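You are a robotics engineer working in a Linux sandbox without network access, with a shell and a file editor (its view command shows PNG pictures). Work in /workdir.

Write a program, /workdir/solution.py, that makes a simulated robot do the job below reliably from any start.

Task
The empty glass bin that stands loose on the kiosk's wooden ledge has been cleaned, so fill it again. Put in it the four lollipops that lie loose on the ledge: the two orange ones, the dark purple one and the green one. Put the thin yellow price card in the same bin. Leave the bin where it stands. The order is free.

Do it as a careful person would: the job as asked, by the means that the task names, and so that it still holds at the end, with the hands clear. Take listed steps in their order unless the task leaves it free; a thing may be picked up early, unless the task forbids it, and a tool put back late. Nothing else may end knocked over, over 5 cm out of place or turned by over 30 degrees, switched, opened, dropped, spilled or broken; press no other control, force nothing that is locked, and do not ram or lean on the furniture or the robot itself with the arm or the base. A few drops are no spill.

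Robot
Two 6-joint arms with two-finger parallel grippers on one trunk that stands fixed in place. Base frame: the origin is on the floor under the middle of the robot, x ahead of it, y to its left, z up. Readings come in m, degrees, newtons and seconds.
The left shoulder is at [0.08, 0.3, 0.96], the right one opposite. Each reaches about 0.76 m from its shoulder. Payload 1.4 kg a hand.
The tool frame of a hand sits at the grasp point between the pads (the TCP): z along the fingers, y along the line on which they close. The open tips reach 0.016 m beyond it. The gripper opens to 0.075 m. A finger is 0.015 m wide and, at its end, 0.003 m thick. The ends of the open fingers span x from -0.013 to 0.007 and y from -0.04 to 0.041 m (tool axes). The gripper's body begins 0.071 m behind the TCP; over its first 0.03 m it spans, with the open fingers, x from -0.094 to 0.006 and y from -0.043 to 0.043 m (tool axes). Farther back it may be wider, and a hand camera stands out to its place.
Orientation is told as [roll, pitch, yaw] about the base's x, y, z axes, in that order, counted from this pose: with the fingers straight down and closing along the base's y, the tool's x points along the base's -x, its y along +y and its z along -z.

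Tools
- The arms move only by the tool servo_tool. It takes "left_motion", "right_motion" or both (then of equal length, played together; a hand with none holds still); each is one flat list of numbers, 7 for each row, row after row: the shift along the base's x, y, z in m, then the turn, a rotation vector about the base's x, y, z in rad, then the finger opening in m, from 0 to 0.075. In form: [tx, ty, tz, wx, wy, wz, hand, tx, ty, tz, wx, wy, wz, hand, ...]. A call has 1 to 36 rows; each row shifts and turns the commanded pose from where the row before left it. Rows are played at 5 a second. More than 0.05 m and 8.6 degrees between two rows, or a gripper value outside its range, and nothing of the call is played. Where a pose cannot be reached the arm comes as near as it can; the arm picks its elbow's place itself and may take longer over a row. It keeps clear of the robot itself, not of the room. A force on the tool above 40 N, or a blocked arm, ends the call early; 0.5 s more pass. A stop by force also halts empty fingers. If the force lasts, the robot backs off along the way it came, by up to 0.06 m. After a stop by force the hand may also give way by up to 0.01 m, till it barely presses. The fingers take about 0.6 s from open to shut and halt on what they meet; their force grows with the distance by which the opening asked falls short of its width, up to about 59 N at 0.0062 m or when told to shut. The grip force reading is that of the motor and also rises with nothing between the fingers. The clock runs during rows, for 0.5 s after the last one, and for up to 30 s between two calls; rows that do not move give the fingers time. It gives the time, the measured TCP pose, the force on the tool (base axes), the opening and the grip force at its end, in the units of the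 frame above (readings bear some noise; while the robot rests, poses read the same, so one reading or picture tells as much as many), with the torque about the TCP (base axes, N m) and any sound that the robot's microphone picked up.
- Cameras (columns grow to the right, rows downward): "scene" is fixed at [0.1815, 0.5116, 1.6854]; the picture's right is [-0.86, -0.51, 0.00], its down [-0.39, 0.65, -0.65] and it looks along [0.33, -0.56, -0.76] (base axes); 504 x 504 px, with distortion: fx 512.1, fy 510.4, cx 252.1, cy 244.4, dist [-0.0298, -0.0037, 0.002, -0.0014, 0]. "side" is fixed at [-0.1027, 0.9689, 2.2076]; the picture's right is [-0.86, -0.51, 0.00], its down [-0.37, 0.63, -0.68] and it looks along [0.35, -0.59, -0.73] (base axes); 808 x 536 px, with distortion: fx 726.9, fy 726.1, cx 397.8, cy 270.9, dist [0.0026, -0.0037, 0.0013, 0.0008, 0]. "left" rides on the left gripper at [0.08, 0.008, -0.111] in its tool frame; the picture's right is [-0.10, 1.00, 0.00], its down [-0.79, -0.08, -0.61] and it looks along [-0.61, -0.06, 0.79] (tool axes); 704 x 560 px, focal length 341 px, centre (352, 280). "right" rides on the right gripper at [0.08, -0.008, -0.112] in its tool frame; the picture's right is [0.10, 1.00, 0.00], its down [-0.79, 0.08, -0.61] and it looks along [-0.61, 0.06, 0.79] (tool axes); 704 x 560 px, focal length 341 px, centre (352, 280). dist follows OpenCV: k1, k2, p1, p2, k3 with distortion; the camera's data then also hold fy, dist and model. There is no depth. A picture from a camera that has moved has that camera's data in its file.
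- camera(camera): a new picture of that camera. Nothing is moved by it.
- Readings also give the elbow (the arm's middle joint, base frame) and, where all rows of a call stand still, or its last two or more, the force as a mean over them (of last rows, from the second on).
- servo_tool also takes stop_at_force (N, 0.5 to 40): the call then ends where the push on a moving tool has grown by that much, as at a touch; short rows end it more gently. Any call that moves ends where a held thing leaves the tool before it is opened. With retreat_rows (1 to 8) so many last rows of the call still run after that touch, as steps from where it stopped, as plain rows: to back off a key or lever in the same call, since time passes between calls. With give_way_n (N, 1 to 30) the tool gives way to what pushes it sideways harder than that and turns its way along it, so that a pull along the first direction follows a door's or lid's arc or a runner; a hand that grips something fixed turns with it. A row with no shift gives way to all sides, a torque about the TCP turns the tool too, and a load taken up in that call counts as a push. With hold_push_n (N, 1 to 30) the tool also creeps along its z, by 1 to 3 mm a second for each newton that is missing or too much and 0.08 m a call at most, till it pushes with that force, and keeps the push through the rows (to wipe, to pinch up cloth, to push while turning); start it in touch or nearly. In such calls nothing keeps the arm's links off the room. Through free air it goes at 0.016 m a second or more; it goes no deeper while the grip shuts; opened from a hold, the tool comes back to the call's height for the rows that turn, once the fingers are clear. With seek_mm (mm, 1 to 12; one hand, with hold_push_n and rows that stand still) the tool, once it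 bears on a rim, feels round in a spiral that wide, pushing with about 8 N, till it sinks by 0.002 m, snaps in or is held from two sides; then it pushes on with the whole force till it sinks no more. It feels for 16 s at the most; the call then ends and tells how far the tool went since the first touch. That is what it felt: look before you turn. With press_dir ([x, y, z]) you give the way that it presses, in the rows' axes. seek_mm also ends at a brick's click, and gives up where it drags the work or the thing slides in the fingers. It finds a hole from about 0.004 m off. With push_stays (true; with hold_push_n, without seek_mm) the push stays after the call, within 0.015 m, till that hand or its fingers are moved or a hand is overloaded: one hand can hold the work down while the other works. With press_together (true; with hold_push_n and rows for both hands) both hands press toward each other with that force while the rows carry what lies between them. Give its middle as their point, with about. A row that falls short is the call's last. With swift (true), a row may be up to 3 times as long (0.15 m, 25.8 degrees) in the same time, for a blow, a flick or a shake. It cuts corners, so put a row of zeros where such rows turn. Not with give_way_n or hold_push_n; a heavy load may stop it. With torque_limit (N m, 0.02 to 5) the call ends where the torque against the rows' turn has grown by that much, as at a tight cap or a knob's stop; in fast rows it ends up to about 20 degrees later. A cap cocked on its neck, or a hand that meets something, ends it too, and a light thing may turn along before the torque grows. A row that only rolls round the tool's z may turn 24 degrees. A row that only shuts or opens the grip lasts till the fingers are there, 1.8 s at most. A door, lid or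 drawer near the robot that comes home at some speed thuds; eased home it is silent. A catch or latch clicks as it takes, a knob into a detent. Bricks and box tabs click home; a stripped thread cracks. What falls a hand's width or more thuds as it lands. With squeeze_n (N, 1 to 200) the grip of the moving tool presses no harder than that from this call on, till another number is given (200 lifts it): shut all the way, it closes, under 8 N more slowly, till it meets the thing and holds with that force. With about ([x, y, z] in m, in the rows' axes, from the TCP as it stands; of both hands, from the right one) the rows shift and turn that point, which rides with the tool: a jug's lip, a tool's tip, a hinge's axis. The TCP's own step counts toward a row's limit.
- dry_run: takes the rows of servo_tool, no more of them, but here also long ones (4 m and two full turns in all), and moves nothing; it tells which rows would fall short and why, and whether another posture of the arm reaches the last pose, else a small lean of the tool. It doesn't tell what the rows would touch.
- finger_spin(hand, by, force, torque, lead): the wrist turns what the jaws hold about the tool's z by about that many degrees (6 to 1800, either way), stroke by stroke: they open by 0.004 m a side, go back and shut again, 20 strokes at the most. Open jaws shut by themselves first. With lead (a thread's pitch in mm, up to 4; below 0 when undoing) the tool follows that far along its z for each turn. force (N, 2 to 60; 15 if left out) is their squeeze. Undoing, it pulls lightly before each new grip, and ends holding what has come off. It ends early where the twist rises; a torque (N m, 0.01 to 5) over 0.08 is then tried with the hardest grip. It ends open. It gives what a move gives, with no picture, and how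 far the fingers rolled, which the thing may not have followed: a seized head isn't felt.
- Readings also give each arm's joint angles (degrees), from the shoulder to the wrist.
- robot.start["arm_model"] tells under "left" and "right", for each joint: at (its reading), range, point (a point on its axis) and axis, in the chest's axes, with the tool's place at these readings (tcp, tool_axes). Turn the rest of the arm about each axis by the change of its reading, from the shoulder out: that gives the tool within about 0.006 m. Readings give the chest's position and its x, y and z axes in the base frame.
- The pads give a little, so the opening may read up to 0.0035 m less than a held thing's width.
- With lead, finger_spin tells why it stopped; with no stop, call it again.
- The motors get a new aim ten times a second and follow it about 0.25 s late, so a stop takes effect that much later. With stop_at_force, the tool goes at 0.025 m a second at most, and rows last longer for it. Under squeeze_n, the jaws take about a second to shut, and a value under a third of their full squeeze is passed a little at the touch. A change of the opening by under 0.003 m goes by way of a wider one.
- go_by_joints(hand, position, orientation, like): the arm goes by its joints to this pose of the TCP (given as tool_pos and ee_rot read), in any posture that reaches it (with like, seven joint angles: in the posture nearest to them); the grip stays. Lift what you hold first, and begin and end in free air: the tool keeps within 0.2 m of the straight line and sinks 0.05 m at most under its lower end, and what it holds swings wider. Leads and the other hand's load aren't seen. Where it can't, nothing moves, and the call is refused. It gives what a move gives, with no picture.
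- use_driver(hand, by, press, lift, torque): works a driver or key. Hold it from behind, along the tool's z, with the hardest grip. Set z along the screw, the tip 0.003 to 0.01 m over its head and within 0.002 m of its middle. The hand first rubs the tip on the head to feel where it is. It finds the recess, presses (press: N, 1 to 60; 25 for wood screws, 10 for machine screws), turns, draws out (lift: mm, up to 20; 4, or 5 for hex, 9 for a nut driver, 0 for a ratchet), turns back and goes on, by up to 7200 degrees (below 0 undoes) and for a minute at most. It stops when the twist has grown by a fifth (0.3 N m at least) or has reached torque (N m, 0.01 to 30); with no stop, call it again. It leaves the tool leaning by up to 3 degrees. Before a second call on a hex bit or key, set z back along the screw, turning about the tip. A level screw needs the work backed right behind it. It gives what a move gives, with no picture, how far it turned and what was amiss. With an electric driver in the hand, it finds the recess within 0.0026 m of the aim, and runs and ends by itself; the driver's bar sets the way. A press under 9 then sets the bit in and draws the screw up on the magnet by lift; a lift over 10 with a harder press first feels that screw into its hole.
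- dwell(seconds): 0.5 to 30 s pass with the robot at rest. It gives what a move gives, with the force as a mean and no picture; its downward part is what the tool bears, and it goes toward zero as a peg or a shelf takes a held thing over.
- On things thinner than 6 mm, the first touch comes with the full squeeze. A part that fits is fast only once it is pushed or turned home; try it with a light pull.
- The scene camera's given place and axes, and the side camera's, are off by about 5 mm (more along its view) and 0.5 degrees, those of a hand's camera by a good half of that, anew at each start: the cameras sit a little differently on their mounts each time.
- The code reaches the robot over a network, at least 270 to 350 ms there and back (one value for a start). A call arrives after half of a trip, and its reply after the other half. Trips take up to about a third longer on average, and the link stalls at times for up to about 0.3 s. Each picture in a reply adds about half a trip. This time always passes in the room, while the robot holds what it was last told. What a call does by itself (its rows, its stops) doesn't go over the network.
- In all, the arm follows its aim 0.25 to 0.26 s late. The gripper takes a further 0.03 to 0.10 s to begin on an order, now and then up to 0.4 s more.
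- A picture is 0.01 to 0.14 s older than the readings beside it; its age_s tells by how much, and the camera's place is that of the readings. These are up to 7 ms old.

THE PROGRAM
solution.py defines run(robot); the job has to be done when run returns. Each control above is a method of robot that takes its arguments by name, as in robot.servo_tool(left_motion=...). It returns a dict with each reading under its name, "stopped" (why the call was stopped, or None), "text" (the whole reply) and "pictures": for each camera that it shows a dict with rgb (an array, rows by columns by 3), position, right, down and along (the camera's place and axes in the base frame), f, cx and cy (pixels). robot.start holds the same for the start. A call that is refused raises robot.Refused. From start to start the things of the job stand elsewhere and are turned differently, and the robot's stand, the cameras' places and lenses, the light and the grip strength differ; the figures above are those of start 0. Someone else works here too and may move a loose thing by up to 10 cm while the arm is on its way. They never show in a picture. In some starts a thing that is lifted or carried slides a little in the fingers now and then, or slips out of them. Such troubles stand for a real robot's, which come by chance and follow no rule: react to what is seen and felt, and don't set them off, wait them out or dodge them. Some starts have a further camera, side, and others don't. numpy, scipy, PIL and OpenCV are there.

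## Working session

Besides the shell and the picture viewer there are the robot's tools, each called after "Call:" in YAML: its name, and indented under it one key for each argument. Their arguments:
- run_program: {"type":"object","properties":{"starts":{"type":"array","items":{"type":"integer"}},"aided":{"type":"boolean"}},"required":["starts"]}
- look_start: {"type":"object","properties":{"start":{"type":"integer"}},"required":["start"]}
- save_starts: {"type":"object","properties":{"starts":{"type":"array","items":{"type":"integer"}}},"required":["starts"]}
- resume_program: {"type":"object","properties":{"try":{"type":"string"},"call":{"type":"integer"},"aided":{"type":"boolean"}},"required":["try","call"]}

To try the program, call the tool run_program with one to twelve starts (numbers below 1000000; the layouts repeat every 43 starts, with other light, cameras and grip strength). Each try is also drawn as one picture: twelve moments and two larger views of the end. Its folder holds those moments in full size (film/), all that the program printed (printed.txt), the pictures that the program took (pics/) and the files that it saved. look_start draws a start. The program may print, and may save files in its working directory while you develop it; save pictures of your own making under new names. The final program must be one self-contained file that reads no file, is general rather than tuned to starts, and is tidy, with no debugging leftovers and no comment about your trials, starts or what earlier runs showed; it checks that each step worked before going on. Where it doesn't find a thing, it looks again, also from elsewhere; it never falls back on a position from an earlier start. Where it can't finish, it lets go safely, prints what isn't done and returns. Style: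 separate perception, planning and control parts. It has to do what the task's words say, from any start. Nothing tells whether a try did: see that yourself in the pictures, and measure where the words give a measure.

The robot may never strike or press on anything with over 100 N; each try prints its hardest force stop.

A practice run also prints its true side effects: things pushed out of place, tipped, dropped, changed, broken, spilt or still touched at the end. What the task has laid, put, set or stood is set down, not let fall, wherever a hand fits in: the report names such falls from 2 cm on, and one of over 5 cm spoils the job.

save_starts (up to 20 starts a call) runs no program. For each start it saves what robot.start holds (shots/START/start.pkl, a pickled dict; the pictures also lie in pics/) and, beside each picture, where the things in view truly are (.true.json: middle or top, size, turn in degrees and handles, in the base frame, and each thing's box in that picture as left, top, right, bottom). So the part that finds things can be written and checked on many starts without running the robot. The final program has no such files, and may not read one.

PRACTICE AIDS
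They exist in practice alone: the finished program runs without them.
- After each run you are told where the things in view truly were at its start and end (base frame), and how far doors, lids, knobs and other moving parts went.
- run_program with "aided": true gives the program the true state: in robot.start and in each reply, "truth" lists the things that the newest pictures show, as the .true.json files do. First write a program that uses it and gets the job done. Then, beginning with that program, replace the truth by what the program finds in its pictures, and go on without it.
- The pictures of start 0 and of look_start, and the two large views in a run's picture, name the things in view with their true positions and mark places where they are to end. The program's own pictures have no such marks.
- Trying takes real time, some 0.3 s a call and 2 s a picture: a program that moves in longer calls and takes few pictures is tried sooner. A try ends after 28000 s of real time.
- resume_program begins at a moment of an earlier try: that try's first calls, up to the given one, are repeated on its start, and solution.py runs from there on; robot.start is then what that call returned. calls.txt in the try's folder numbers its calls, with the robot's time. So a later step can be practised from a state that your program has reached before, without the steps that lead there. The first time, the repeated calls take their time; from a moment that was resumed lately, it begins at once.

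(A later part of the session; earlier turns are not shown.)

```bash
cd /workdir && cat src/a_geometry.py src/b_views.py
```

```text
"""Fill the loose glass bin on the kiosk's ledge with four lollipops and the price card.

Parts: geometry and kinematics, perception, planning, control, and the job itself.
Lengths are in m and poses are 4 x 4 matrices. Angles are in rad, except where a
hand's attitude is given as (azimuth, tilt, roll) in degrees.
"""
import itertools
from dataclasses import dataclass
from functools import cached_property

import cv2
import numpy as np
from scipy.ndimage import maximum_filter
from scipy.spatial.transform import Rotation

HANDS = ("left", "right")
SIDE = {"left": 1.0, "right": -1.0}
WIDE_OPEN = 0.075


# ======================================================================================
# Geometry and kinematics
# ======================================================================================

UP = np.array([0.0, 0.0, 1.0])
FINGERS_DOWN = np.diag([-1.0, 1.0, -1.0])


def turn(axis, angle):
    """Rotation matrices about the axis 0, 1 or 2, for an array of angles."""
    angle = np.asarray(angle, float)
    i, j = (axis + 1) % 3, (axis + 2) % 3
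    matrix = np.zeros(angle.shape + (3, 3))
    matrix[..., axis, axis] = 1.0
    matrix[..., i, i] = matrix[..., j, j] = np.cos(angle)
    matrix[..., j, i] = np.sin(angle)
    matrix[..., i, j] = -np.sin(angle)
    return matrix


def make_pose(rotation, position):
    rotation, position = np.asarray(rotation, float), np.asarray(position, float)
    pose = np.zeros(np.broadcast_shapes(rotation.shape[:-2], position.shape[:-1]) + (4, 4))
    pose[..., :3, :3], pose[..., :3, 3], pose[..., 3, 3] = rotation, position, 1.0
    return pose


def attitude(azimuth, tilt, roll=0.0):
    """Fingers leaning `tilt` from straight down toward `azimuth`, rolled about themselves."""
    return (turn(2, np.radians(azimuth)) @ turn(1, -np.radians(tilt))
            @ FINGERS_DOWN @ turn(2, np.radians(roll)))


def place_points(pose, points):
    """Points (..., n, 3) given in a pose's frame, in the frame that the pose is given in."""
    pose = pose.astype(points.dtype)
    placed = pose[..., :3, :3] @ np.swapaxes(points, -1, -2)
    placed += pose[..., :3, 3:]
    return np.swapaxes(placed, -1, -2)


def in_frame(frame, points):
    """The reverse of `place_points`."""
    return place_points(np.linalg.inv(frame), points)


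def shifted(pose, shift):
    return make_pose(pose[..., :3, :3], pose[..., :3, 3] + shift)


def nudged(pose, step):
    """The pose shifted by step[:3] and turned about its own origin by step[3:]."""
    return make_pose(Rotation.from_rotvec(step[3:]).as_matrix() @ pose[:3, :3], pose[:3, 3] + step[:3])


def step_between(start, end):
    """The step with which `nudged` takes one pose to the other."""
    spin = Rotation.from_matrix(end[:3, :3] @ start[:3, :3].T).as_rotvec()
    return np.concatenate([end[:3, 3] - start[:3, 3], spin])


def unit(vectors):
    return vectors / np.maximum(np.linalg.norm(vectors, axis=-1, keepdims=True), 1e-12)


def heading(angle):
    angle = np.asarray(angle, float)
    return np.stack([np.cos(angle), np.sin(angle), np.zeros_like(angle)], -1)


def grid(*axes):
    """Every combination of the axes' values, one in each row."""
    return np.stack(np.meshgrid(*axes, indexing="ij"), -1).reshape(-1, len(axes))


def slope(function, at, step=1e-5):
    """The Jacobian of a function, by differences."""
    base = function(at)
    return np.stack([(function(at + step * axis) - base) / step for axis in np.eye(len(at))], -1)


def tool_reading(reply, hand):
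    spin = Rotation.from_euler("xyz", reply[f"{hand}_ee_rot"], degrees=True).as_matrix()
    return make_pose(spin @ FINGERS_DOWN, reply[f"{hand}_tool_pos"])


def camera_reading(picture):
    axes = np.stack([picture["right"], picture["down"], picture["along"]], 1)
    return make_pose(Rotation.from_matrix(axes).as_matrix(), picture["position"])


class Arm:
    """One arm's kinematics, and how its true poses differ from the ones it reads.

    The joints are base yaw, shoulder, elbow bend, wrist pitch, wrist yaw and roll.
    `errors` holds six joint offsets, a shift and turn of the arm's base, and a shift
    and turn of the camera on the hand. `levelling` squares the true poses with the ledge.
    """

    ERROR_SPREAD = np.concatenate([np.radians([1.0, 1.0, 1.0, 3.5, 3.5, 3.5]), [0.012] * 3,
                                   np.radians([0.5] * 3), [0.003] * 3, np.radians([0.3] * 3)])
    MOVING = [0, 1, 3, 4, 5, 6]
    LEAST_BEND = np.radians(12.0)

    def __init__(self, start, hand):
        model = start["arm_model"][hand]
        points = np.array(model["point"])[self.MOVING]
        tcp, tool_axes = np.array(model["tcp"]), np.array(model["tool_axes"])
        roll_axis = tool_axes[2]
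        wrist = points[5] + roll_axis * (roll_axis @ (points[4] - points[5]))
        self.hand = hand
        self.base = np.array([*points[0, :2], points[1, 2]]) + start["chest position"]
        self.shoulder_out = np.linalg.norm(points[1, :2] - points[0, :2])
        self.links = np.linalg.norm(np.diff([points[1], points[2], points[3], wrist], axis=0), axis=1)
        self.tcp_from_wrist = tool_axes @ (tcp - wrist)
        self.errors, self.levelling = np.zeros(18), np.eye(4)
        self.mount = np.linalg.inv(tool_reading(start, hand)) @ camera_reading(start["pictures"][hand])

        upper, fore = unit(points[2] - points[1]), unit(points[3] - points[2])
        self.elbow_zero = np.radians(model["at"][3]) - np.arccos(upper @ fore)
        given = make_pose(tool_axes.T, tcp + start["chest position"])
        axes = slope(lambda joints: step_between(given, self.pose(joints))[3:], self.joints(given)).T
        self.senses = np.sign((axes * np.array(model["axis"])[self.MOVING]).sum(1))
        self.zeros = self.joints(given) - self.senses * np.radians(model["at"])[self.MOVING]
        self.limits = np.sort((self.zeros + self.senses * np.radians(model["range"])[self.MOVING].T).T)
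        self.limits[0] = np.radians([-90.0, 90.0])
        self.limits[2, 0] = self.LEAST_BEND

    def read(self, reply):
        return self.zeros + self.senses * np.radians(reply[f"{self.hand}_joint angles"])[self.MOVING]

    def skeleton(self, joints):
        """The elbow, the wrist's pitch joint and the wrist's middle, for joints (..., 6)."""
        lean = np.cumsum(joints[..., 1:4], -1) + [0.0, 0.0, self.elbow_zero]
        out = self.shoulder_out + np.cumsum(self.links * np.sin(lean), -1)
        rise = np.cumsum(self.links * np.cos(lean), -1)
        return self.base + out[..., None] * heading(joints[..., :1]) + rise[..., None] * UP

    def pose(self, joints):
        pitch = joints[..., 1:4].sum(-1) + self.elbow_zero
        rotation = (turn(2, joints[..., 0]) @ turn(1, pitch)
                    @ turn(0, joints[..., 4]) @ turn(2, joints[..., 5]))
        return make_pose(rotation, self.skeleton(joints)[..., 2, :] + rotation @ self.tcp_from_wrist)

    def joints(self, pose):
        """Joint angles for poses (..., 4, 4); a pose too far away gets a straight elbow."""
        wrist = pose[..., :3, 3] - pose[..., :3, :3] @ self.tcp_from_wrist - self.base
        yaw = np.arctan2(wrist[..., 1], wrist[..., 0])
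        local = turn(2, -yaw) @ pose[..., :3, :3]
        pitch = np.arctan2(local[..., 0, 2], local[..., 2, 2]) % (2 * np.pi)
        upper, fore, last = self.links
        out = np.hypot(wrist[..., 0], wrist[..., 1]) - self.shoulder_out - last * np.sin(pitch)
        rise = wrist[..., 2] - last * np.cos(pitch)
        bend = np.arccos(np.clip((out ** 2 + rise ** 2 - upper ** 2 - fore ** 2) / (2 * upper * fore), -1, 1))
        shoulder = np.arctan2(out, rise) - np.arctan2(fore * np.sin(bend), upper + fore * np.cos(bend))
        return np.stack([yaw, shoulder, bend, pitch - shoulder - bend - self.elbow_zero,
                         -np.arcsin(np.clip(local[..., 1, 2], -1, 1)),
                         np.arctan2(local[..., 1, 0], local[..., 1, 1])], -1)

    def base_error(self, errors):
        rotation = Rotation.from_rotvec(errors[9:12]).as_matrix()
        return self.levelling @ make_pose(rotation, self.base + errors[6:9] - rotation @ self.base)

    def true_pose(self, joints, errors=None):
        """Where the tool truly is when the arm reads these joint angles."""
        errors = self.errors if errors is None else errors
        return self.base_error(errors) @ self.pose(joints + errors[:6])

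    def true_mount(self, errors=None):
        return nudged(self.mount, (self.errors if errors is None else errors)[12:])

    def joints_for(self, pose):
        """The joint readings at which the tool truly has these poses."""
        return self.joints(np.linalg.inv(self.base_error(self.errors)) @ pose) - self.errors[:6]

    def slack(self, pose):
        """How far the joint nearest to its end stays from it, for true poses; below 0 out of reach."""
        joints = self.joints_for(pose)
        missing = np.linalg.norm((self.true_pose(joints) - pose)[..., :3, 3], axis=-1)
        return np.minimum(joints - self.limits[:, 0], self.limits[:, 1] - joints).min(-1) - 10 * missing


# ======================================================================================
# Perception: pictures and self-calibration
# ======================================================================================

# Corners of one finger in the tool frame, with y counted outward from its pad.
FINGER = np.array([[0.006, 0.0, 0.016], [-0.005, 0.0, 0.016], [0.006, 0.003, 0.016], [-0.005, 0.003, 0.016],
                   [0.007, 0.0, -0.070], [0.007, 0.029, -0.062], [0.007, 0.029, -0.070],
                   [-0.090, 0.0, -0.062], [-0.090, 0.029, -0.062], [-0.090, 0.029, -0.070]])
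FINGERTIP = np.array([0.0046, 0.0022, 0.016])
PALM = grid([-0.094, 0.008], [-0.05, 0.05], [-0.100, -0.061])


def finger_points(points, opening, side):
    """Points of one finger in the tool frame, for the finger on that side of y."""
    return (points + [0.0, opening / 2, 0.0]) * [1.0, side, 1.0]


class View:
    """A picture from a hand's camera, with the best estimate of where it was taken."""

    def __init__(self, picture, arm, opening):
        self.arm, self.opening = arm, opening
        self.rgb = np.ascontiguousarray(picture["rgb"])
        self.focal = float(picture["f"])
        self.centre = np.array([picture["cx"], picture["cy"]]) - 0.5
        self.joints = arm.joints(camera_reading(picture) @ np.linalg.inv(arm.mount))
        self.wobble = np.zeros(6)
        self.locate()

    def predicted(self, errors):
        return self.arm.true_pose(self.joints, errors) @ self.arm.true_mount(errors)

    def locate(self):
        self.pose = nudged(self.predicted(self.arm.errors), self.wobble)
        self.tool = self.pose @ np.linalg.inv(self.arm.true_mount())
        self.clear = np.ones(self.rgb.shape[:2], np.uint8)
        for part in (finger_points(FINGER, self.opening, 1), finger_points(FINGER, self.opening, -1), PALM):
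            corners = self.project(place_points(self.tool, part))[0]
            cv2.fillConvexPoly(self.clear, cv2.convexHull(corners.astype(np.int32)), 0)
        self.clear = cv2.erode(self.clear, np.ones((5, 5), np.uint8))

    @property
    def position(self):
        return self.pose[:3, 3]

    @cached_property
    def cues(self):
        return colour_cues(self.rgb)

    def project(self, points, pose=None):
        """Pixels and depths of points (..., 3)."""
        pose = self.pose if pose is None else pose
        local = (points - pose[:3, 3]) @ pose[:3, :3]
        depth = np.maximum(local[..., 2], 1e-3)
        return self.centre + self.focal * local[..., :2] / depth[..., None], depth

    def rays(self, pixels):
        flat = (pixels - self.centre) / self.focal
        return unit(np.concatenate([flat, np.ones_like(flat[..., :1])], -1)) @ self.pose[:3, :3].T

    def sees(self, pixels):
        """1 where the pixel is in the picture and not behind the hand's own fingers."""
        return sample(self.clear, pixels, cv2.INTER_NEAREST).astype(np.float32)


def sample(image, pixels, how=cv2.INTER_LINEAR):
    """An image's values at pixels (..., 2); 0 outside it."""
    flat = np.clip(pixels.reshape(-1, 2), -1e4, 1e4).astype(np.float32)
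    width = 4096
    padded = np.concatenate([flat, np.zeros((width - len(flat) % width, 2), np.float32)])
    values = cv2.remap(image, padded.reshape(-1, width, 2), None, how)
    return values.reshape((-1,) + image.shape[2:])[:len(flat)].reshape(pixels.shape[:-1] + image.shape[2:])


def landmarks(view):
    """Pixels and descriptors of the distinctive spots in a view."""
    grey = cv2.cvtColor(view.rgb, cv2.COLOR_RGB2GRAY)
    spots, codes = cv2.SIFT_create(1500, contrastThreshold=0.02).detectAndCompute(
        grey, cv2.erode(view.clear, np.ones((13, 13), np.uint8)))
    return np.array([spot.pt for spot in spots]) - 0.25, np.sqrt(codes / (codes.sum(1, keepdims=True) + 1e-9))


def match_landmarks(codes_a, codes_b):
    """Indices of the spots that are clearly each other's best match."""
    distance = np.sqrt(np.maximum(2 - 2 * codes_a @ codes_b.T, 0))
    rows, best = np.arange(len(codes_a)), distance.argmin(1)
    mutual = distance.argmin(0)[best] == rows
    nearest = distance[rows, best]
    distance[rows, best] = np.inf
    good = mutual & (nearest < 0.75 * distance.min(1))
    return rows[good], best[good]


def find_fingertips(views):
    """The open fingertips (tool frame) with their pixels: they alone stay the same in all views."""
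    stack = np.log(np.array([cv2.GaussianBlur(view.rgb, (0, 0), 0.7) for view in views], np.float32) + 12)
    light = stack.mean(-1, keepdims=True)
    change = np.sqrt((stack - light).var(0).sum(-1)) + 0.3 * light[..., 0].std(0)
    found = []
    for side in (1, -1):
        tip = finger_points(FINGERTIP, WIDE_OPEN, side)
        column, row = views[0].project(tip, views[0].arm.mount)[0].astype(int) - [28, 24]
        patch = change[row:row + 58, column:column + 56]
        still = (patch < (np.percentile(patch, 8) + np.median(patch)) / 2).astype(np.uint8)
        labels = cv2.connectedComponents(cv2.morphologyEx(still, cv2.MORPH_OPEN, np.ones((3, 3))))[1]
        if labels[-1].any():
            rows, columns = np.nonzero(labels == np.bincount(labels[-1][labels[-1] > 0]).argmax())
            found.append((tip, np.array([column + columns[rows < rows.min() + 3].mean(), row + rows.min() - 0.5])))
    return found


class Calibration:
    """Finds both arms' errors from spots that are seen in several views."""

    WOBBLE = np.array([0.0008] * 3 + [np.radians(0.15)] * 3)

    def __init__(self, arms, views):
        self.arms, self.views = list(arms.values()), views
        self.fingertips = [find_fingertips([view for view in views if view.arm is arm]) for arm in self.arms]
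        spots = [landmarks(view) for view in views]
        self.pairs = []
        for i, j in itertools.combinations(range(len(views)), 2):
            a, b = match_landmarks(spots[i][1], spots[j][1])
            if len(a) >= 10:
                self.pairs.append((i, j, spots[i][0][a], spots[j][0][b]))

    def solve(self):
        """Fits the errors; gives the share of matched spots that then agree."""
        for tolerance in np.repeat([0.05, 0.025, 0.012, 0.006, 0.003, 0.002], 3):
            misses = self.improve(tolerance)
        return float(np.mean(np.abs(misses) < 0.004))

    def improve(self, tolerance):
        """One Gauss-Newton step on the arms' errors and each view's own small wobble."""
        count = len(self.views)
        hessian, gradient, misses = self.ray_equations(tolerance)
        to_poses = np.zeros((6 * count, 36 + 6 * count))
        to_poses[:, 36:] = np.eye(6 * count)
        for i, view in enumerate(self.views):
            first, now = 18 * self.arms.index(view.arm), view.predicted(view.arm.errors)
            to_poses[6 * i:6 * i + 6, first:first + 18] = slope(
                lambda errors: step_between(now, view.predicted(errors)), view.arm.errors)
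        state = np.concatenate([arm.errors for arm in self.arms] + [view.wobble for view in self.views])
        stiffness = np.concatenate([Arm.ERROR_SPREAD] * 2 + [self.WOBBLE] * count) ** -2.0
        hessian = to_poses.T @ hessian @ to_poses + np.diag(stiffness)
        gradient = to_poses.T @ gradient + stiffness * state
        for k, arm in enumerate(self.arms):
            own = slice(18 * k, 18 * k + 18)
            for tip, pixel in self.fingertips[k]:
                def off(errors):
                    return self.views[0].project(tip, arm.true_mount(errors))[0] - pixel
                miss, jacobian = off(arm.errors), slope(off, arm.errors)
                weight = 1 / (1 + miss @ miss / (1500 * tolerance) ** 2)
                hessian[own, own] += weight * jacobian.T @ jacobian
                gradient[own] += weight * jacobian.T @ miss
        state = state - np.linalg.solve(hessian, gradient)
        for k, arm in enumerate(self.arms):
            arm.errors = state[18 * k:18 * k + 18]
        for view, wobble in zip(self.views, state[36:].reshape(-1, 6)):
            view.wobble = wobble
            view.locate()
        return misses

    def ray_equations(self, tolerance):
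        """Normal equations, in the views' poses, for the rays to one spot to meet."""
        size = 6 * len(self.views)
        hessian, gradient, misses = np.zeros((size, size)), np.zeros(size), []
        for i, j, pixels_a, pixels_b in self.pairs:
            a, b = self.views[i].rays(pixels_a), self.views[j].rays(pixels_b)
            baseline = self.views[j].position - self.views[i].position
            along = unit(baseline)
            normal, turn_a, turn_b = np.cross(a, b), np.cross(b, along), np.cross(along, a)
            scale = np.sqrt((turn_a ** 2 + turn_b ** 2).sum(1) + 1e-4)
            miss = normal @ along / scale
            by_shift = (normal - np.outer(normal @ along, along)) / np.linalg.norm(baseline)
            jacobian = np.hstack([-by_shift, np.cross(a, turn_a), by_shift, np.cross(b, turn_b)]) / scale[:, None]
            weight = (1 + (miss / tolerance) ** 2) ** -2 / (2 * tolerance) ** 2
            both = np.r_[6 * i:6 * i + 6, 6 * j:6 * j + 6]
            hessian[np.ix_(both, both)] += jacobian.T @ (jacobian * weight[:, None])
            gradient[both] += jacobian.T @ (miss * weight)
            misses.append(miss)
        return hessian, gradient, np.concatenate(misses)
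```

```bash
cd /workdir && cat src/d_plan.py
```

```text
# ======================================================================================
# Planning
# ======================================================================================

TRAVEL_HEIGHT = LEDGE_TOP + 0.095
PAD_CORNER = np.array([0.006, 0.0, 0.016])
INTO_PAD = np.array([-1.0, 0.0, -1.0])
FULL_BITE = 0.009
BALL_RELEASE = 0.036
CARD_RELEASE = 0.022
CARD_PINCH_OPENING = 0.042
CARD_BALANCE = 0.015
CARD_DRAG_TILT = 38.0
GREATEST_FALL = 0.046
RIM_FROM_ABOVE = BIN_HEIGHT - 0.005
HOPELESS = 150.0
NOTHING = np.zeros((0, 3))
STAGES = np.array([0.0, 0.15, 0.35, 0.65, 1.0])
EASY_SLACK = np.radians([8.0, 8.0, 16.0, 8.0, 8.0, 8.0])
LINE_OF_SIGHT = unit(np.array([-0.2, 0.0, 1.0]))


def box_points(*ranges):
    return grid(*[np.linspace(low, high, 3) for low, high in ranges])


FINGER_EDGES = np.vstack([np.linspace(FINGER[a], FINGER[b], count)
                          for a, b, count in [(0, 4, 12), (2, 5, 12), (1, 7, 10), (3, 8, 14), (5, 8, 8)]])
BODY_POINTS = np.vstack([box_points((-0.094, 0.007), (-0.045, 0.045), (-0.101, -0.071))] + [
    0.04 * heading(np.arange(6) * np.pi / 3) + [-0.044, 0.0, z] for z in (-0.13, -0.19)])
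BRACKET_POINTS = grid(np.linspace(0.01, 0.07, 7), [-0.016, 0.016], [-0.116])
CAMERA_POINTS = np.vstack([0.010 * heading(np.arange(12) * np.pi / 6) + [0.0, 0.0, z] for z in (0.0, -0.025)])
LOLLIPOP_POINTS = np.vstack([HEAD_RADIUS * unit(grid(*[[-1.0, 0.0, 1.0]] * 3)),
                             np.outer(np.linspace(0.02, STICK_LENGTH + 0.002, 8), STICK_AXIS)])
CARD_POINTS = grid(*np.outer(CARD_SIZE, np.linspace(-0.5, 0.5, 9)), [0.0])


def both_fingers(opening):
    """Points (..., n, 3) that outline the fingers in the tool frame, for openings (...)."""
    points = FINGER_EDGES + np.multiply.outer(opening, [[0.0, 0.5, 0.0]])
    return np.concatenate([points, points * [1.0, -1.0, 1.0]], -2)


def joined(*point_sets):
    """Several sets of points (..., n, 3) as one, in single precision for speed."""
    batch = np.broadcast_shapes(*[points.shape[:-2] for points in point_sets])
    alike = [np.broadcast_to(points, batch + points.shape[-2:]) for points in point_sets]
    return np.concatenate(alike, -2, dtype=np.float32)


def corner_distance(first, second):
    """The distance from a corner, given how far a point lies beyond each of its two faces."""
    return np.sqrt(np.maximum(first, 0) ** 2 + np.maximum(second, 0) ** 2) + np.minimum(np.maximum(first, second), 0)


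def stick_radius(along):
    """A lollipop's thickness along its stick: the wrapper's collar comes first."""
    return np.where(along < 0.029, 0.005, 0.002)


def stick_from_fingers(pose, frame, narrowest, widest):
    """The least distance of a lollipop's stick from what the fingers sweep between two openings."""
    along = np.linspace(0.017, STICK_LENGTH, 24)
    x, y, z = np.moveaxis(in_frame(pose, place_points(frame, np.outer(along, STICK_AXIS))), -1, 0)
    behind_tip = FINGERTIP[2] - z
    beside = np.maximum(np.maximum(-behind_tip, x - 0.007), -0.68 * (x + 0.005) - 0.74 * behind_tip)
    finger_back = widest[..., None] / 2 + 0.003 + behind_tip / 3
    across = np.maximum(narrowest[..., None] / 2 - np.abs(y), np.abs(y) - finger_back)
    return (corner_distance(beside, across) - stick_radius(along)).min(-1)


def lollipop_distance(points, lollipops):
    """The least distance of points (..., n, 3) from any of the lollipops."""
    least = np.ones(points.shape[:-2])
    for thing in lollipops:
        x, y, z = np.moveaxis(in_frame(thing.frame @ thing.shape.sloping, points), -1, 0)
        aside = y ** 2 + z ** 2
        head = np.sqrt((x ** 2 + aside).min(-1)) - HEAD_RADIUS
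        stick = np.sqrt(((x - np.clip(x, 0.0, STICK_LENGTH)) ** 2 + aside).min(-1)) - 0.003
        least = np.minimum(least, np.minimum(head, stick))
    return least


def among_heads(spot, stick, lollipops):
    """How a head that is lowered onto a spot (..., 3) fares with those that lie there.

    Gives how far above the spot they stop it, and the risk from 0 to 1 that it rolls
    backward off one of them, which would throw its stick up and over the rim.
    """
    perch, risk = 0.0, 0.0
    for thing in lollipops:
        offset = (thing.position - spot)[..., :2]
        perch = np.maximum(perch, np.sqrt(np.maximum((2 * HEAD_RADIUS) ** 2 - (offset ** 2).sum(-1), 0.0)))
        risk = np.maximum(risk, shortfall(np.linalg.norm(offset - 0.008 * unit(stick[..., :2]), axis=-1), 0.030))
    return perch, risk


class Space:
    """The kiosk and the bin, as what a hand must keep clear of."""

    FITTINGS = np.array([
        [(0.005, 0.30), (-0.40, 0.004), (-0.02, 0.074)],   # the wafer cartons
        [(0.030, 0.40), (-0.40, -0.075), (0.00, 0.600)],   # the right glass tower
        [(0.020, 0.40), (0.660, 1.100), (0.00, 0.600)],    # the left glass tower
        [(0.030, 0.20), (0.510, 0.700), (-0.02, 0.008)],   # keys and papers
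        [(0.212, 0.50), (-0.40, 1.100), (-0.10, 0.022)],   # goods behind the ledge
        [(0.214, 0.50), (-0.40, 1.100), (0.116, 0.134)],   # the glass shelf
        [(0.240, 0.50), (-0.40, 1.100), (0.116, 0.600)]])  # goods on the shelf
    FAR = 0.03

    def __init__(self, ledge, bin_):
        self.ledge, self.bin = ledge, bin_
        self.boxes = np.float32(self.FITTINGS + np.array([ledge.front, ledge.right_end, LEDGE_TOP])[:, None])

    def over_ledge(self, points, clutter=0.0):
        """The least distance of points (..., n, 3) from the ledge's board and a layer of clutter on it."""
        return corner_distance(np.abs(points[..., 0] - float(self.ledge.front + LEDGE_DEPTH / 2)) - LEDGE_DEPTH / 2,
                               np.maximum(points[..., 2] - LEDGE_TOP - clutter,
                                          LEDGE_TOP - LEDGE_THICKNESS - points[..., 2])).min(-1)

    def inside_walls(self, points):
        """How far each point lies inside the bin's walls, seen from above."""
        local = np.abs(in_frame(self.bin.frame, points))
        half_length, half_width = (BIN_OUTER / 2 - BIN_WALL).tolist()
        return np.minimum(half_length - local[..., 0], half_width - local[..., 1])

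    def inside(self, things):
        return [thing for thing in things if self.inside_walls(thing.position[None])[0] > 0]

    def outside(self, things):
        return [thing for thing in things if self.inside_walls(thing.position[None])[0] <= 0]

    def room(self, points, rim=BIN_HEIGHT):
        """The least distance of points (..., n, 3) from the bin's walls and the kiosk's fittings."""
        sideways = np.abs(self.inside_walls(points) + BIN_WALL / 2) - BIN_WALL / 2
        least = np.minimum(corner_distance(sideways, points[..., 2] - LEDGE_TOP - rim).min(-1), self.FAR)
        axes = np.ascontiguousarray(np.moveaxis(points, -1, 0))
        spans = [(values.min() - self.FAR, values.max() + self.FAR) for values in axes]
        for box in self.boxes:
            if all(low < most and high > fewest for (low, high), (fewest, most) in zip(box, spans)):
                gaps = [np.maximum(low - values, values - high) for values, (low, high) in zip(axes, box)]
                least = np.minimum(least, np.maximum(np.maximum(gaps[0], gaps[1]), gaps[2]).min(-1))
        return least


def margin(values, least, ample):
    """A cost that is 0 from `ample` on, grows to 1 at `least`, and rises steeply below that."""
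    short = np.maximum((ample - values) / (ample - least), 0.0)
    return np.where(short > 1, 25 * short - 24, short ** 2)


def shortfall(values, ample):
    """A cost that is 0 from `ample` on and 1 at 0, and goes on growing."""
    return np.maximum(1 - values / ample, 0.0)


def evolve(cost, bounds, rounds=28, brood=300):
    """The values within bounds (n, 2) with the least cost."""
    random = np.random.default_rng(0)
    low, high = np.transpose(bounds)
    values = random.uniform(low, high, (6 * brood, len(low)))
    costs = cost(values)
    for spread in np.geomspace(0.22, 0.02, rounds):
        best = np.argsort(costs)[:brood // 6]
        parents = values[random.choice(best, (2, brood))]
        children = np.where(random.random(parents[0].shape) < 0.1, parents[1], parents[0])
        children += spread * (high - low) * random.normal(size=children.shape) * (random.random(children.shape) < 0.5)
        values = np.vstack([values[best], np.clip(children, low, high)])
        costs = np.concatenate([costs[best], cost(values[len(best):])])
    return values[costs.argmin()]


@dataclass
class Approach:
    """A way (steps, ..., 4, 4) between a pose at a thing, which comes first, and one in free air."""
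    way: np.ndarray
    opening: np.ndarray
    cost: np.ndarray = 0.0
    fall: np.ndarray = 0.0

    @property
    def pose(self):
        return self.way[0]

    @property
    def clear(self):
        return self.way[-1]


def leaning_up(pose, lean, rise):
    """Shifts (steps, ..., 3) up from a pose, that lean by so much toward the hand's back."""
    back = -unit(pose[..., :3, 2] * [1.0, 1.0, 0.0])
    return np.multiply.outer(STAGES, np.asarray(rise)[..., None] * (UP + np.asarray(lean)[..., None] * back))


def approach_from_above(pose, lean, opening):
    return Approach(shifted(pose, leaning_up(pose, lean, TRAVEL_HEIGHT - pose[..., 2, 3])), opening, 0.3 * lean)


def holding_at(axes, held, middle):
    """The pose with these axes that brings the middle of a held thing to a point (..., 1, 3)."""
    return make_pose(axes, (middle - held[..., None, :3, 3] @ np.swapaxes(axes, -1, -2))[..., 0, :])


def lowest(pose, points):
    return place_points(pose, points)[..., 2].min(-1)


class Planner:
    """Chooses poses and ways for one arm."""

    def __init__(self, arm, space):
        self.arm, self.space = arm, space
        self.camera = np.vstack([place_points(arm.mount, CAMERA_POINTS), BRACKET_POINTS])

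    def bearing(self, point):
        """The azimuth of a point from the arm's base, in degrees."""
        return np.degrees(np.arctan2(*(point - self.arm.base)[1::-1]))

    def attitudes(self, point):
        """Bounds for azimuth, tilt, roll and lean at a point."""
        return [self.bearing(point) + np.array([-80.0, 80.0]), (10.0, 75.0), (-60.0, 60.0), (0.0, 1.3)]

    def hand(self, opening, load=NOTHING):
        return joined(both_fingers(opening), BODY_POINTS, self.camera, load)

    def tightness(self, way, points, rim=BIN_HEIGHT):
        """The cost for the joints, the camera and the points, of poses (steps, ..., 4, 4)."""
        return (2 * margin(self.arm.slack(way).min(0), np.radians(3), np.radians(15))
                + 4 * margin(self.space.room(place_points(way, points), rim).min(0), 0.004, 0.016)
                + 2 * margin(self.space.over_ledge(place_points(way, self.camera)).min(0), 0.003, 0.015))

    def overhang(self, poses, load):
        """The cost of holding a load where it would miss the ledge if it slipped."""
        if not load.size:
            return 0.0
        middle = place_points(poses, load.mean(-2, keepdims=True))
        return 1.5 * shortfall(middle[..., 0, 0] - self.space.ledge.front, 0.025)

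    def crowding(self, poses, opening, load):
        """The cost of poses (..., 4, 4) that should be well away from everything."""
        points = place_points(poses, self.hand(opening, load))
        room = np.minimum(self.space.room(points), self.space.over_ledge(points, 2 * HEAD_RADIUS))
        return margin(room, 0.008, 0.022) + self.overhang(poses, load)

    def route(self, start, goal, opening, load):
        """Poses through which the hand gets from one pose in free air to another."""
        first, last = self.arm.joints_for(np.array([start, goal]))
        low = np.min([first, last, self.arm.limits[:, 0] + EASY_SLACK], 0)
        high = np.max([first, last, self.arm.limits[:, 1] - EASY_SLACK], 0)

        def corners(values):
            """Two bends, each given as a share of the way and a shift."""
            bends = np.moveaxis(values.reshape(-1, 2, 4), 1, 0)
            poses = shifted(self.arm.true_pose(first + bends[..., :1] * (last - first)), bends[..., 1:])
            return np.array(np.broadcast_arrays(first, *np.clip(self.arm.joints_for(poses), low, high), last))

        def cost(values):
            bends = corners(values)
            poses = self.arm.true_pose(np.concatenate(np.linspace(bends[:-1], bends[1:], 11, axis=1)))
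            steps = np.linalg.norm(np.diff(place_points(poses, self.camera[:1])[..., 0, :], axis=0), axis=-1)
            steps = np.maximum(steps, np.linalg.norm(np.diff(poses[..., :3, 3], axis=0), axis=-1))
            costs = self.crowding(poses, opening, load)
            return costs.max(0) + (steps * (4 + 10 * (costs[1:] + costs[:-1]))).sum(0)

        direct = self.crowding(self.arm.true_pose(np.linspace(first, last, 40)), opening, load)
        if direct.max() <= max(direct[0], direct[-1], 0.2):
            return goal
        shifts = [(-0.18, 0.05), (-0.08, 0.08), (-0.02, 0.08)]
        best = evolve(cost, [(0.0, 0.5), *shifts, (0.5, 1.0), *shifts], rounds=10, brood=48)
        return self.arm.true_pose(corners(best)[1:, 0])

    def viewpoint(self, target, rolls, load):
        """A pose in free air from which the hand's camera looks down on a point, as steeply as it can."""
        def looking(values):
            azimuth, tilt, roll, distance = values.T
            axes = attitude(azimuth, tilt, roll)
            sight = axes @ LINE_OF_SIGHT
            pose = make_pose(axes, target - distance[..., None] * sight - axes @ self.arm.mount[:3, 3])
            height = lowest(pose, self.hand(WIDE_OPEN, load)) - LEDGE_TOP - BIN_HEIGHT
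            bend = self.arm.joints_for(pose)[..., 2]
            return pose, (0.4 * margin(self.arm.slack(pose), np.radians(6), np.radians(15))
                          + 0.4 * margin(bend, np.radians(24), np.radians(36)) + margin(height, 0.01, 0.025)
                          + self.crowding(pose, WIDE_OPEN, load) + 3 * sight[..., 2] + 8 * distance)

        bounds = [self.bearing(target) + np.array([-40.0, 40.0]), (5.0, 85.0), rolls, (0.19, 0.36)]
        return looking(evolve(lambda values: looking(values)[1], bounds, rounds=10, brood=100))[0]

    def take_ball(self, values, lollipop, others):
        """Taking a lollipop by its head, for rows of (azimuth, tilt, roll, lean, opening).

        The head goes as far onto the pads as the ledge lets the fingers sink.
        """
        azimuth, tilt, roll, lean, opening = values.T
        axes = attitude(azimuth, tilt, roll)
        at_corner, inward = make_pose(axes, lollipop.position - axes @ PAD_CORNER), axes @ INTO_PAD
        bite = np.minimum((lowest(at_corner, both_fingers(opening)) - LEDGE_TOP - 0.0005) / inward[..., 2], FULL_BITE)
        take = approach_from_above(shifted(at_corner, -bite[..., None] * inward), lean, opening)
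        descent = stick_from_fingers(take.way[:3], lollipop.frame, opening, opening).min(0)
        closing = stick_from_fingers(take.pose, lollipop.frame, np.asarray(2 * HEAD_RADIUS), opening)
        neighbours = lollipop_distance(place_points(take.way[:3], self.hand(opening)), others).min(0)
        take.cost = (take.cost + self.tightness(take.way, self.hand(opening)) + tilt / 60
                     + self.overhang(take.clear, np.zeros((1, 3))) + 4 * margin(bite, 0.004, FULL_BITE)
                     + 3 * margin(descent, 0.001, 0.006) + 5 * margin(closing, -0.004, 0.003)
                     + 1.5 * margin(opening, 0.037, 0.052) + 1.5 * shortfall(neighbours, 0.004))
        return take

    def put_ball(self, values, held, filled):
        """Laying a held lollipop in the bin, for rows of (azimuth, tilt, roll, lean, x, y, gap below it)."""
        azimuth, tilt, roll, lean, x, y, gap = values.T
        axes = attitude(azimuth, tilt, roll)
        on_floor = np.stack([x, y, np.full_like(x, BIN_FLOOR + HEAD_RADIUS)], -1)
        spot = place_points(self.space.bin.frame, on_floor[..., None, :])
        stick = (axes @ held[..., :3, :3]) @ STICK_AXIS
        perch, toppling = among_heads(spot[..., 0, :], stick, filled)
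        gap = np.maximum(gap, perch)
        put = approach_from_above(holding_at(axes, held, spot + gap[..., None, None] * UP), lean, BALL_RELEASE)
        load = place_points(held, LOLLIPOP_POINTS)
        laid = place_points(put.pose, load)
        low = joined(laid, place_points(put.pose, both_fingers(BALL_RELEASE)))
        put.fall = np.maximum(gap, gap + 0.4 * STICK_LENGTH * stick[..., 2] + 0.005)
        put.cost = (put.cost + self.tightness(put.way, self.hand(BALL_RELEASE, load), RIM_FROM_ABOVE)
                    + self.overhang(put.clear, load) + margin(self.space.inside_walls(laid).min(-1), 0.002, 0.010)
                    + 2 * shortfall(self.space.inside_walls(laid[..., -1, :][..., None, :])[..., 0], 0.022)
                    + margin(low[..., 2].min(-1) - LEDGE_TOP - BIN_FLOOR, 0.001, 0.005)
                    + 4 * margin(GREATEST_FALL - put.fall, 0.004, GREATEST_FALL) + 250 * put.fall
                    + shortfall(lollipop_distance(low, filled), 0.005) + 30 * toppling)
        return put

    def ball_put_bounds(self):
        free = BIN_OUTER / 2 - BIN_WALL - HEAD_RADIUS
        return self.attitudes(self.space.bin.position) + [(-free[0], free[0]), (-free[1], free[1]), (0.0, 0.04)]

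    def lollipop_to_bin(self, lollipop, others, filled):
        """The best approaches for taking a lollipop and for laying it in the bin."""
        def both(values):
            take = self.take_ball(values[..., :5], lollipop, others)
            return take, self.put_ball(values[..., 5:], np.linalg.inv(take.pose) @ lollipop.frame, filled)

        bounds = self.attitudes(lollipop.position) + [(0.038, 0.052)] + self.ball_put_bounds()
        return both(evolve(lambda values: sum(step.cost for step in both(values)), bounds))

    def lollipop_into_bin(self, held, filled):
        """The best approach for laying a held lollipop in the bin."""
        best = evolve(lambda values: self.put_ball(values, held, filled).cost, self.ball_put_bounds())
        return self.put_ball(best, held, filled)

    def press_on_card(self, values, card):
        """Sliding the card to the edge, for rows of (azimuth, tilt, lean, x and y on the card, shift along y).

        Only steep fingertips take the card along, and they must stay over the ledge.
        """
        azimuth, tilt, lean, x, y, aside = values.T
        axes, front = attitude(azimuth, tilt), self.space.ledge.front
        spot = place_points(card.frame, np.stack([x, y, np.zeros_like(x)], -1)[..., None, :])[..., 0, :]
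        pose = make_pose(axes, spot - axes @ [FINGERTIP[0], 0.0, FINGERTIP[2]])
        pose = shifted(pose, (card.position[2] - lowest(pose, both_fingers(0.0)))[..., None] * UP)
        wanted = card.position[0] - front - CARD_BALANCE
        pull = np.clip(spot[..., 0] - front - 0.014, 0.0, wanted)
        slide = np.multiply.outer(STAGES, np.stack([-pull, aside, np.zeros_like(x)], -1))
        down, up = (approach_from_above(at, lean, 0.0) for at in (pose, shifted(pose, slide[-1])))
        swept = place_points(shifted(card.frame, slide[1:]), CARD_POINTS)
        whole_way = np.concatenate([down.way, shifted(pose, slide), up.way])
        down.cost = (down.cost + self.tightness(whole_way, self.hand(0.0))
                     + 3 * margin(self.space.room(swept).min(0), -0.002, 0.025) + 15 * np.abs(aside)
                     + 3 * margin(-tilt, -CARD_DRAG_TILT, 12 - CARD_DRAG_TILT) + 8 * (1 - pull / wanted)
                     + margin(spot[..., 0] - pull - front, 0.014, 0.03) + 10 * np.hypot(x, y))
        return down, up

    def card_to_edge(self, card):
        """The best approaches for the start and the end of the card's slide."""
        azimuths, tilts, _, leans = self.attitudes(card.position)
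        bounds = [azimuths, tilts, leans, *np.outer(CARD_SIZE / 2 - 0.012, [-1, 1]), (-0.12, 0.12)]
        best = evolve(lambda values: self.press_on_card(values, card)[0].cost, bounds, rounds=20, brood=150)
        return self.press_on_card(best, card)

    def take_card(self, values, card, roll):
        """Pinching the card where it juts out, for rows of (azimuth, x and y of the fingertips)."""
        azimuth, x, y = values.T
        axes = attitude(azimuth, 90.0, roll)
        tips = np.stack([x, y, np.full_like(x, card.position[2] + 0.001)], -1)
        pose = make_pose(axes, tips - FINGERTIP[2] * axes[..., 2])
        take = Approach(shifted(pose, np.multiply.outer(STAGES, -0.055 * axes[..., 2])), CARD_PINCH_OPENING)
        pad = np.abs(in_frame(card.frame, place_points(pose, grid([-0.005, 0.006], [0.0], [0.014, 0.004]))))
        inset = (CARD_SIZE / 2 - pad[..., :2]).min(-1).mean(-1)
        raised = shifted(take.way[::4], (TRAVEL_HEIGHT - LEDGE_TOP) * UP)
        take.cost = (self.tightness(np.concatenate([take.way[::2], raised]), self.hand(take.opening))
                     + 3 * margin(self.space.over_ledge(place_points(pose, self.hand(take.opening))), 0.002, 0.006)
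                     + 6 * margin(inset, 0.002, 0.016))
        return take

    def put_card(self, values, held, filled, roll):
        """Laying the held card in the bin, for rows of (azimuth, tilt, lean, x, y, z, extra roll, tilt above)."""
        azimuth, tilt, lean, x, y, z, extra_roll, extra_tilt = values.T
        middle = place_points(self.space.bin.frame, np.stack([x, y, z], -1)[..., None, :])
        axes = attitude(azimuth, tilt + np.multiply.outer(STAGES, extra_tilt), roll + extra_roll)
        poses = make_pose(axes, holding_at(axes[0], held, middle)[..., :3, 3])
        load = place_points(held, CARD_POINTS)
        rise = LEDGE_TOP + BIN_HEIGHT + 0.015 - lowest(poses[-1], self.hand(0.0, load))
        put = Approach(shifted(poses, leaning_up(poses[0], lean, rise)), CARD_RELEASE, fall=z - 0.02)
        laid = place_points(put.pose, load)
        low = place_points(put.way[1:4], joined(load, both_fingers(CARD_RELEASE)))
        put.cost = (self.tightness(put.way, self.hand(CARD_RELEASE, load)) + self.overhang(put.clear, load)
                    + 0.3 * lean + 3 * margin(self.space.inside_walls(laid).min(-1), 0.002, 0.018)
                    + margin(laid[..., 2].min(-1) - LEDGE_TOP - BIN_FLOOR, 0.0, 0.004)
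                    + 2 * margin(lollipop_distance(low, filled).min(0), 0.002, 0.008)
                    + 5 * margin(GREATEST_FALL - put.fall, 0.004, 0.04))
        return put

    def card_put_bounds(self):
        return [self.attitudes(self.space.bin.position)[0], (20.0, 80.0), (0.0, 1.3),
                (-0.04, 0.04), (-0.03, 0.03), (0.02, 0.065), (-40.0, 40.0), (0.0, 40.0)]

    def card_into_bin(self, held, filled, roll):
        """The best approach for laying the held card in the bin."""
        best = evolve(lambda values: self.put_card(values, held, filled, roll).cost, self.card_put_bounds())
        return self.put_card(best, held, filled, roll)

    def card_to_bin(self, card, filled):
        """The best approaches for pinching the card and for laying it in the bin."""
        def both(values, roll):
            take = self.take_card(values[..., :3], card, roll)
            return take, self.put_card(values[..., 3:], np.linalg.inv(take.pose) @ card.frame, filled, roll)

        bounds = [(-50.0, 50.0), self.space.ledge.front + np.array([-0.02, 0.0]),
                  card.position[1] + np.array([-0.05, 0.05])] + self.card_put_bounds()
        plans = [both(evolve(lambda values: sum(step.cost for step in both(values, roll)), bounds), roll)
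                 for roll in (-90.0, 90.0)]
        return min(plans, key=lambda plan: sum(step.cost for step in plan))
```

```bash
cd /workdir && cat src/e_control.py; cat dev/off.py; ls runs; df -h /workdir | tail -1; free -m
```

```text
# ======================================================================================
# Control
# ======================================================================================

class Trouble(Exception):
    """A step didn't work out."""


def joint_path(arm, corners, stride):
    """Joint angles along straight pieces between the corners, at most `stride` of tool travel apart.

    The first and last steps are shorter, so that the arm doesn't swing.
    """
    fine = np.vstack([corners[:1]] + [np.linspace(a, b, 21)[1:] for a, b in zip(corners, corners[1:])])
    poses = arm.pose(fine)
    shift = np.linalg.norm(np.diff(poses[:, :3, 3], axis=0), axis=1)
    spin = Rotation.from_matrix(poses[1:, :3, :3] @ np.swapaxes(poses[:-1, :3, :3], 1, 2)).magnitude()
    progress = np.concatenate([[0.0], np.cumsum(np.maximum(shift / stride, spin / min(0.12, 6 * stride)) + 1e-9)])
    rising = np.arange(1, np.ceil(progress[-1]) + 3)
    speeds = np.minimum(np.minimum(rising, rising[::-1]), 3)
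    marks = np.concatenate([[0.0], np.cumsum(speeds)]) * progress[-1] / speeds.sum()
    return np.stack([np.interp(marks, progress, column) for column in fine.T], 1)


class Hand:
    """Moves one hand to true poses, works its fingers and takes its pictures."""

    FRICTION = np.radians([0.19, 0.55, 0.38, 0.27, 0.28, 0.28])
    LONGEST_ROW = np.array([0.048, np.radians(8.4)])
    PRESSING = {"hold_push_n": 3.0, "press_dir": [0.0, 0.0, -1.0]}

    def __init__(self, robot, name):
        self.robot, self.name, self.reply = robot, name, robot.start
        self.arm = Arm(robot.start, name)
        self.asked_opening = WIDE_OPEN
        self.lag = np.zeros(6)
        self.load, self.load_width = NOTHING, 0.0
        self.way_out = None

    @property
    def pose(self):
        return self.arm.true_pose(self.arm.read(self.reply))

    @property
    def opening(self):
        return self.reply[f"{self.name}_opening"]

    @property
    def holding(self):
        return self.load.size > 0

    def look(self):
        """Takes a picture, once the arm has come to rest."""
        for _ in range(4):
            before = self.pose
            self.play(np.zeros((2, 6)))
            if self.distance(before) < 0.002:
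                break
        return View(self.robot.camera(camera=self.name)["pictures"][self.name], self.arm, self.opening)

    def play(self, steps, **options):
        """Sends steps (n, 6) of the commanded pose to the arm."""
        steps = np.asarray(steps)
        parts = 1 + (np.linalg.norm(np.reshape(steps, (-1, 2, 3)), axis=2) / self.LONGEST_ROW).max(1).astype(int)
        rows = np.column_stack([steps / parts[:, None], np.full(len(steps), self.asked_opening)]).repeat(parts, 0)
        for first in range(0, len(rows), 36):
            motion = {f"{self.name}_motion": rows[first:first + 36].ravel().tolist()}
            try:
                self.reply = self.robot.servo_tool(**motion, **options)
            except self.robot.Refused as refusal:
                raise Trouble(f"a move was refused ({refusal})") from refusal
            stopped = self.reply["stopped"] or ""
            if self.holding and (self.opening < self.load_width / 2 or "left the tool" in stopped):
                self.load = NOTHING
                raise Trouble("what the hand held has slipped out")
            if stopped:
                raise Trouble(f"a move was stopped ({stopped})")

    def move(self, poses, stride=0.025):
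        """Goes through true poses, straight in the joints, and tells whether it got near the last one.

        The command runs ahead by the joints' friction.
        """
        poses = np.reshape(poses, (-1, 4, 4))
        path = joint_path(self.arm, np.vstack([self.arm.read(self.reply), self.arm.joints_for(poses)]), stride)
        leads = [self.lag]
        for change in np.diff(path, axis=0):
            leads.append(np.clip(leads[-1] + 6 * change, -self.FRICTION, self.FRICTION))
        aims, self.lag = self.arm.pose(path + leads), np.zeros(6)
        self.play([step_between(a, b) for a, b in zip(aims, aims[1:])])
        behind = path[-1] - self.arm.read(self.reply)
        self.lag = np.clip(leads[-1] + 0.5 * behind, -2 * self.FRICTION, 2 * self.FRICTION)
        return self.distance(poses[-1]) < 0.03

    def distance(self, pose):
        return np.linalg.norm(pose[..., :3, 3] - self.pose[:3, 3], axis=-1)

    def settle(self, pose, within, tries):
        """Takes out what is left of the way to a pose; stops pushing where something is in the way."""
        pushed, gap = np.zeros(6), np.inf
        for _ in range(tries):
            if self.distance(pose) <= within:
                return
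            self.move(pose, stride=0.006)
            pushed += step_between(self.pose, pose)
            if self.distance(pose) > max(0.005, 0.8 * gap):
                self.play([-pushed])
                return
            gap = self.distance(pose)

    def enter(self, way):
        """Follows a way from its end in free air to its first pose."""
        self.way_out = way if self.way_out is None else np.concatenate([way, self.way_out[1:]])
        self.settle(way[-1], within=0.004, tries=1)
        if not self.move(way[-2:0:-1], stride=0.012):
            raise Trouble("something is in the hand's way")
        self.settle(way[0], within=0.0018, tries=4)

    def withdraw(self):
        """Gets back into free air, if the hand isn't there."""
        if self.way_out is not None:
            passed = min(self.distance(self.way_out).argmin() + 1, len(self.way_out) - 1)
            self.move(self.way_out[passed:], stride=0.012)
            self.way_out = None

    def grip(self, squeeze):
        """Shuts the fingers and gives the width of what is between them."""
        self.asked_opening = 0.0
        self.play(np.zeros((6, 6)), squeeze_n=squeeze)
        return self.opening

    def release(self, opening):
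        self.load, self.asked_opening = NOTHING, float(max(opening, self.opening + 0.007))
        self.play(np.zeros((5, 6)))

    def drag(self, goal):
        """Presses lightly on what is under the fingertips and draws it toward the robot, to below a pose.

        The wrist gives way under the pull, so each stroke also turns it back.
        """
        aim = self.pose
        try:
            self.play(np.zeros((8, 6)), **self.PRESSING)
            for _ in range(30):
                step = step_between(self.pose, goal) * [1, 1, 0, 1, 1, 1]
                if step[0] > -0.002 or np.linalg.norm((aim - self.pose)[:2, 3]) > 0.05:
                    break
                step[:3] *= min(1.0, 0.012 / np.linalg.norm(step[:3]))
                aim = nudged(aim, step)
                self.play(np.tile(step / 7, (7, 1)), **self.PRESSING)
        finally:
            self.ease_off(step_between(aim, self.pose) * [1, 1, 0, 1, 1, 1])

    def ease_off(self, slack):
        """Ends a press: takes the pull off together with the push, so that nothing springs, and rises."""
        low, rise = self.pose[2, 3], np.array([0.0, 0.0, 0.004, 0.0, 0.0, 0.0])
        self.play(np.tile(slack / 6 + rise, (6, 1)))
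        for _ in range(6):
            if self.pose[2, 3] < low + 0.012:
                self.play(np.tile(rise, (4, 1)))
        self.lag = np.zeros(6)
"""offline rebuild of a run's views from its pictures"""
from u import *
import sys,importlib
open('/tmp/all.py','w').write(''.join(open(f).read() for f in sorted(glob.glob('/workdir/src/*.py'))))
sys.path.insert(0,'/tmp'); import all as S
np.set_printoptions(precision=3,suppress=True,linewidth=200)
class Run:
    def __init__(s,d):
        s.d=d; n=int(d.split('start')[1])
        s.files=sorted([f for f in glob.glob(f'/workdir/runs/{d}/pics/*.png') if not os.path.basename(f).startswith('000')],key=lambda f:int(os.path.basename(f).split('_')[0]))
        p=f'/workdir/runs/{d}/rec.pkl'
        st=pickle.load(open(p,'rb'))[0] if os.path.exists(p) else load(0)
        s.arms={h:S.Arm(st,h) for h in S.HANDS}
        c=f'/workdir/runs/{d}/cal.pkl'
        if not os.path.exists(c):
            vs=[s.view(k) for k in range(1,17)]
            S.Calibration(s.arms,vs).solve(); b=S.find(S.BIN,vs,S.BIN_AREA,free_height=True)[0]
            l=S.measure_ledge(s.arms,vs,b); b=S.refine(S.BIN,vs,np.array([*b.place[:2],S.LEDGE_TOP,b.place[3]]))
            pickle.dump(({h:(a.errors,a.levelling) for h,a in s.arms.items()},(l.front,l.right_end),b.place),open(c,'wb'))
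        cal,l,b=pickle.load(open(c,'rb'))
        for h in cal: s.arms[h].errors,s.arms[h].levelling=cal[h]
        s.ledge=S.Ledge(*l); s.bin=S.Thing(S.BIN,b,1.0); s.space=S.Space(s.ledge,s.bin)
    def view(s,k,opening=0.075):
        f=s.files[k-1 if k>0 else k]; j=json.load(open(f[:-4]+'.json')); j['rgb']=cv2.imread(f)[...,::-1]
        return S.View(j,s.arms['left' if 'left' in os.path.basename(f) else 'right'],opening)
004_start1
005_start0
005_start13
005_start2
005_start8
006_start0
006_start10
006_start12
006_start2
006_start22
006_start25
006_start26
006_start3
006_start4
006_start5
006_start6
006_start8
007_start1
007_start3
008_start1
008_start10
008_start12
008_start2
008_start22
008_start28
008_start37
008_start4
008_start5
008_start6
008_start8
008_start9
009_start5
010_start5
011_start44
011_start45
011_start47
011_start51
011_start55
011_start71
012_start51
013_start51
014_start51
015_start51
016_start51
017_start46
017_start65
017_start69
017_start74
017_start94
017_start98
018_start98
019_start98
020_start98
021_start98
022_start98
023_start114
023_start137
023_start141
024_start134
024_start135
024_start138
024_start145
024_start147
024_start151
024_start153
024_start154
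024_start155
024_start160
024_start162
024_start163
025_start177
025_start180
025_start181
025_start184
025_start188
025_start194
025_start196
025_start197
025_start198
025_start200
025_start203
025_start206
026_start215
026_start216
026_start217
026_start218
026_start219
026_start221
026_start222
026_start224
026_start226
026_start65
026_start94
026_start98
027_start134
027_start215
027_start218
027_start223
027_start237
027_start240
027_start243
027_start246
027_start249
027_start65
028_start301
028_start302
028_start303
028_start304
028_start305
028_start306
028_start307
028_start308
028_start309
028_start310
028_start311
028_start312
029_start313
029_start314
029_start315
029_start316
029_start317
029_start318
029_start319
029_start320
029_start321
029_start322
029_start323
029_start324
031_start317
032_start317
033_start325
033_start326
033_start327
033_start328
033_start329
033_start330
033_start331
033_start332
033_start333
033_start334
033_start335
033_start336
/dev/vda        252G  4.4G   77G   6% /
               total        used        free      shared  buff/cache   available
Mem:            3984         343        3418          13         452        3640
Swap:              0           0           0
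```

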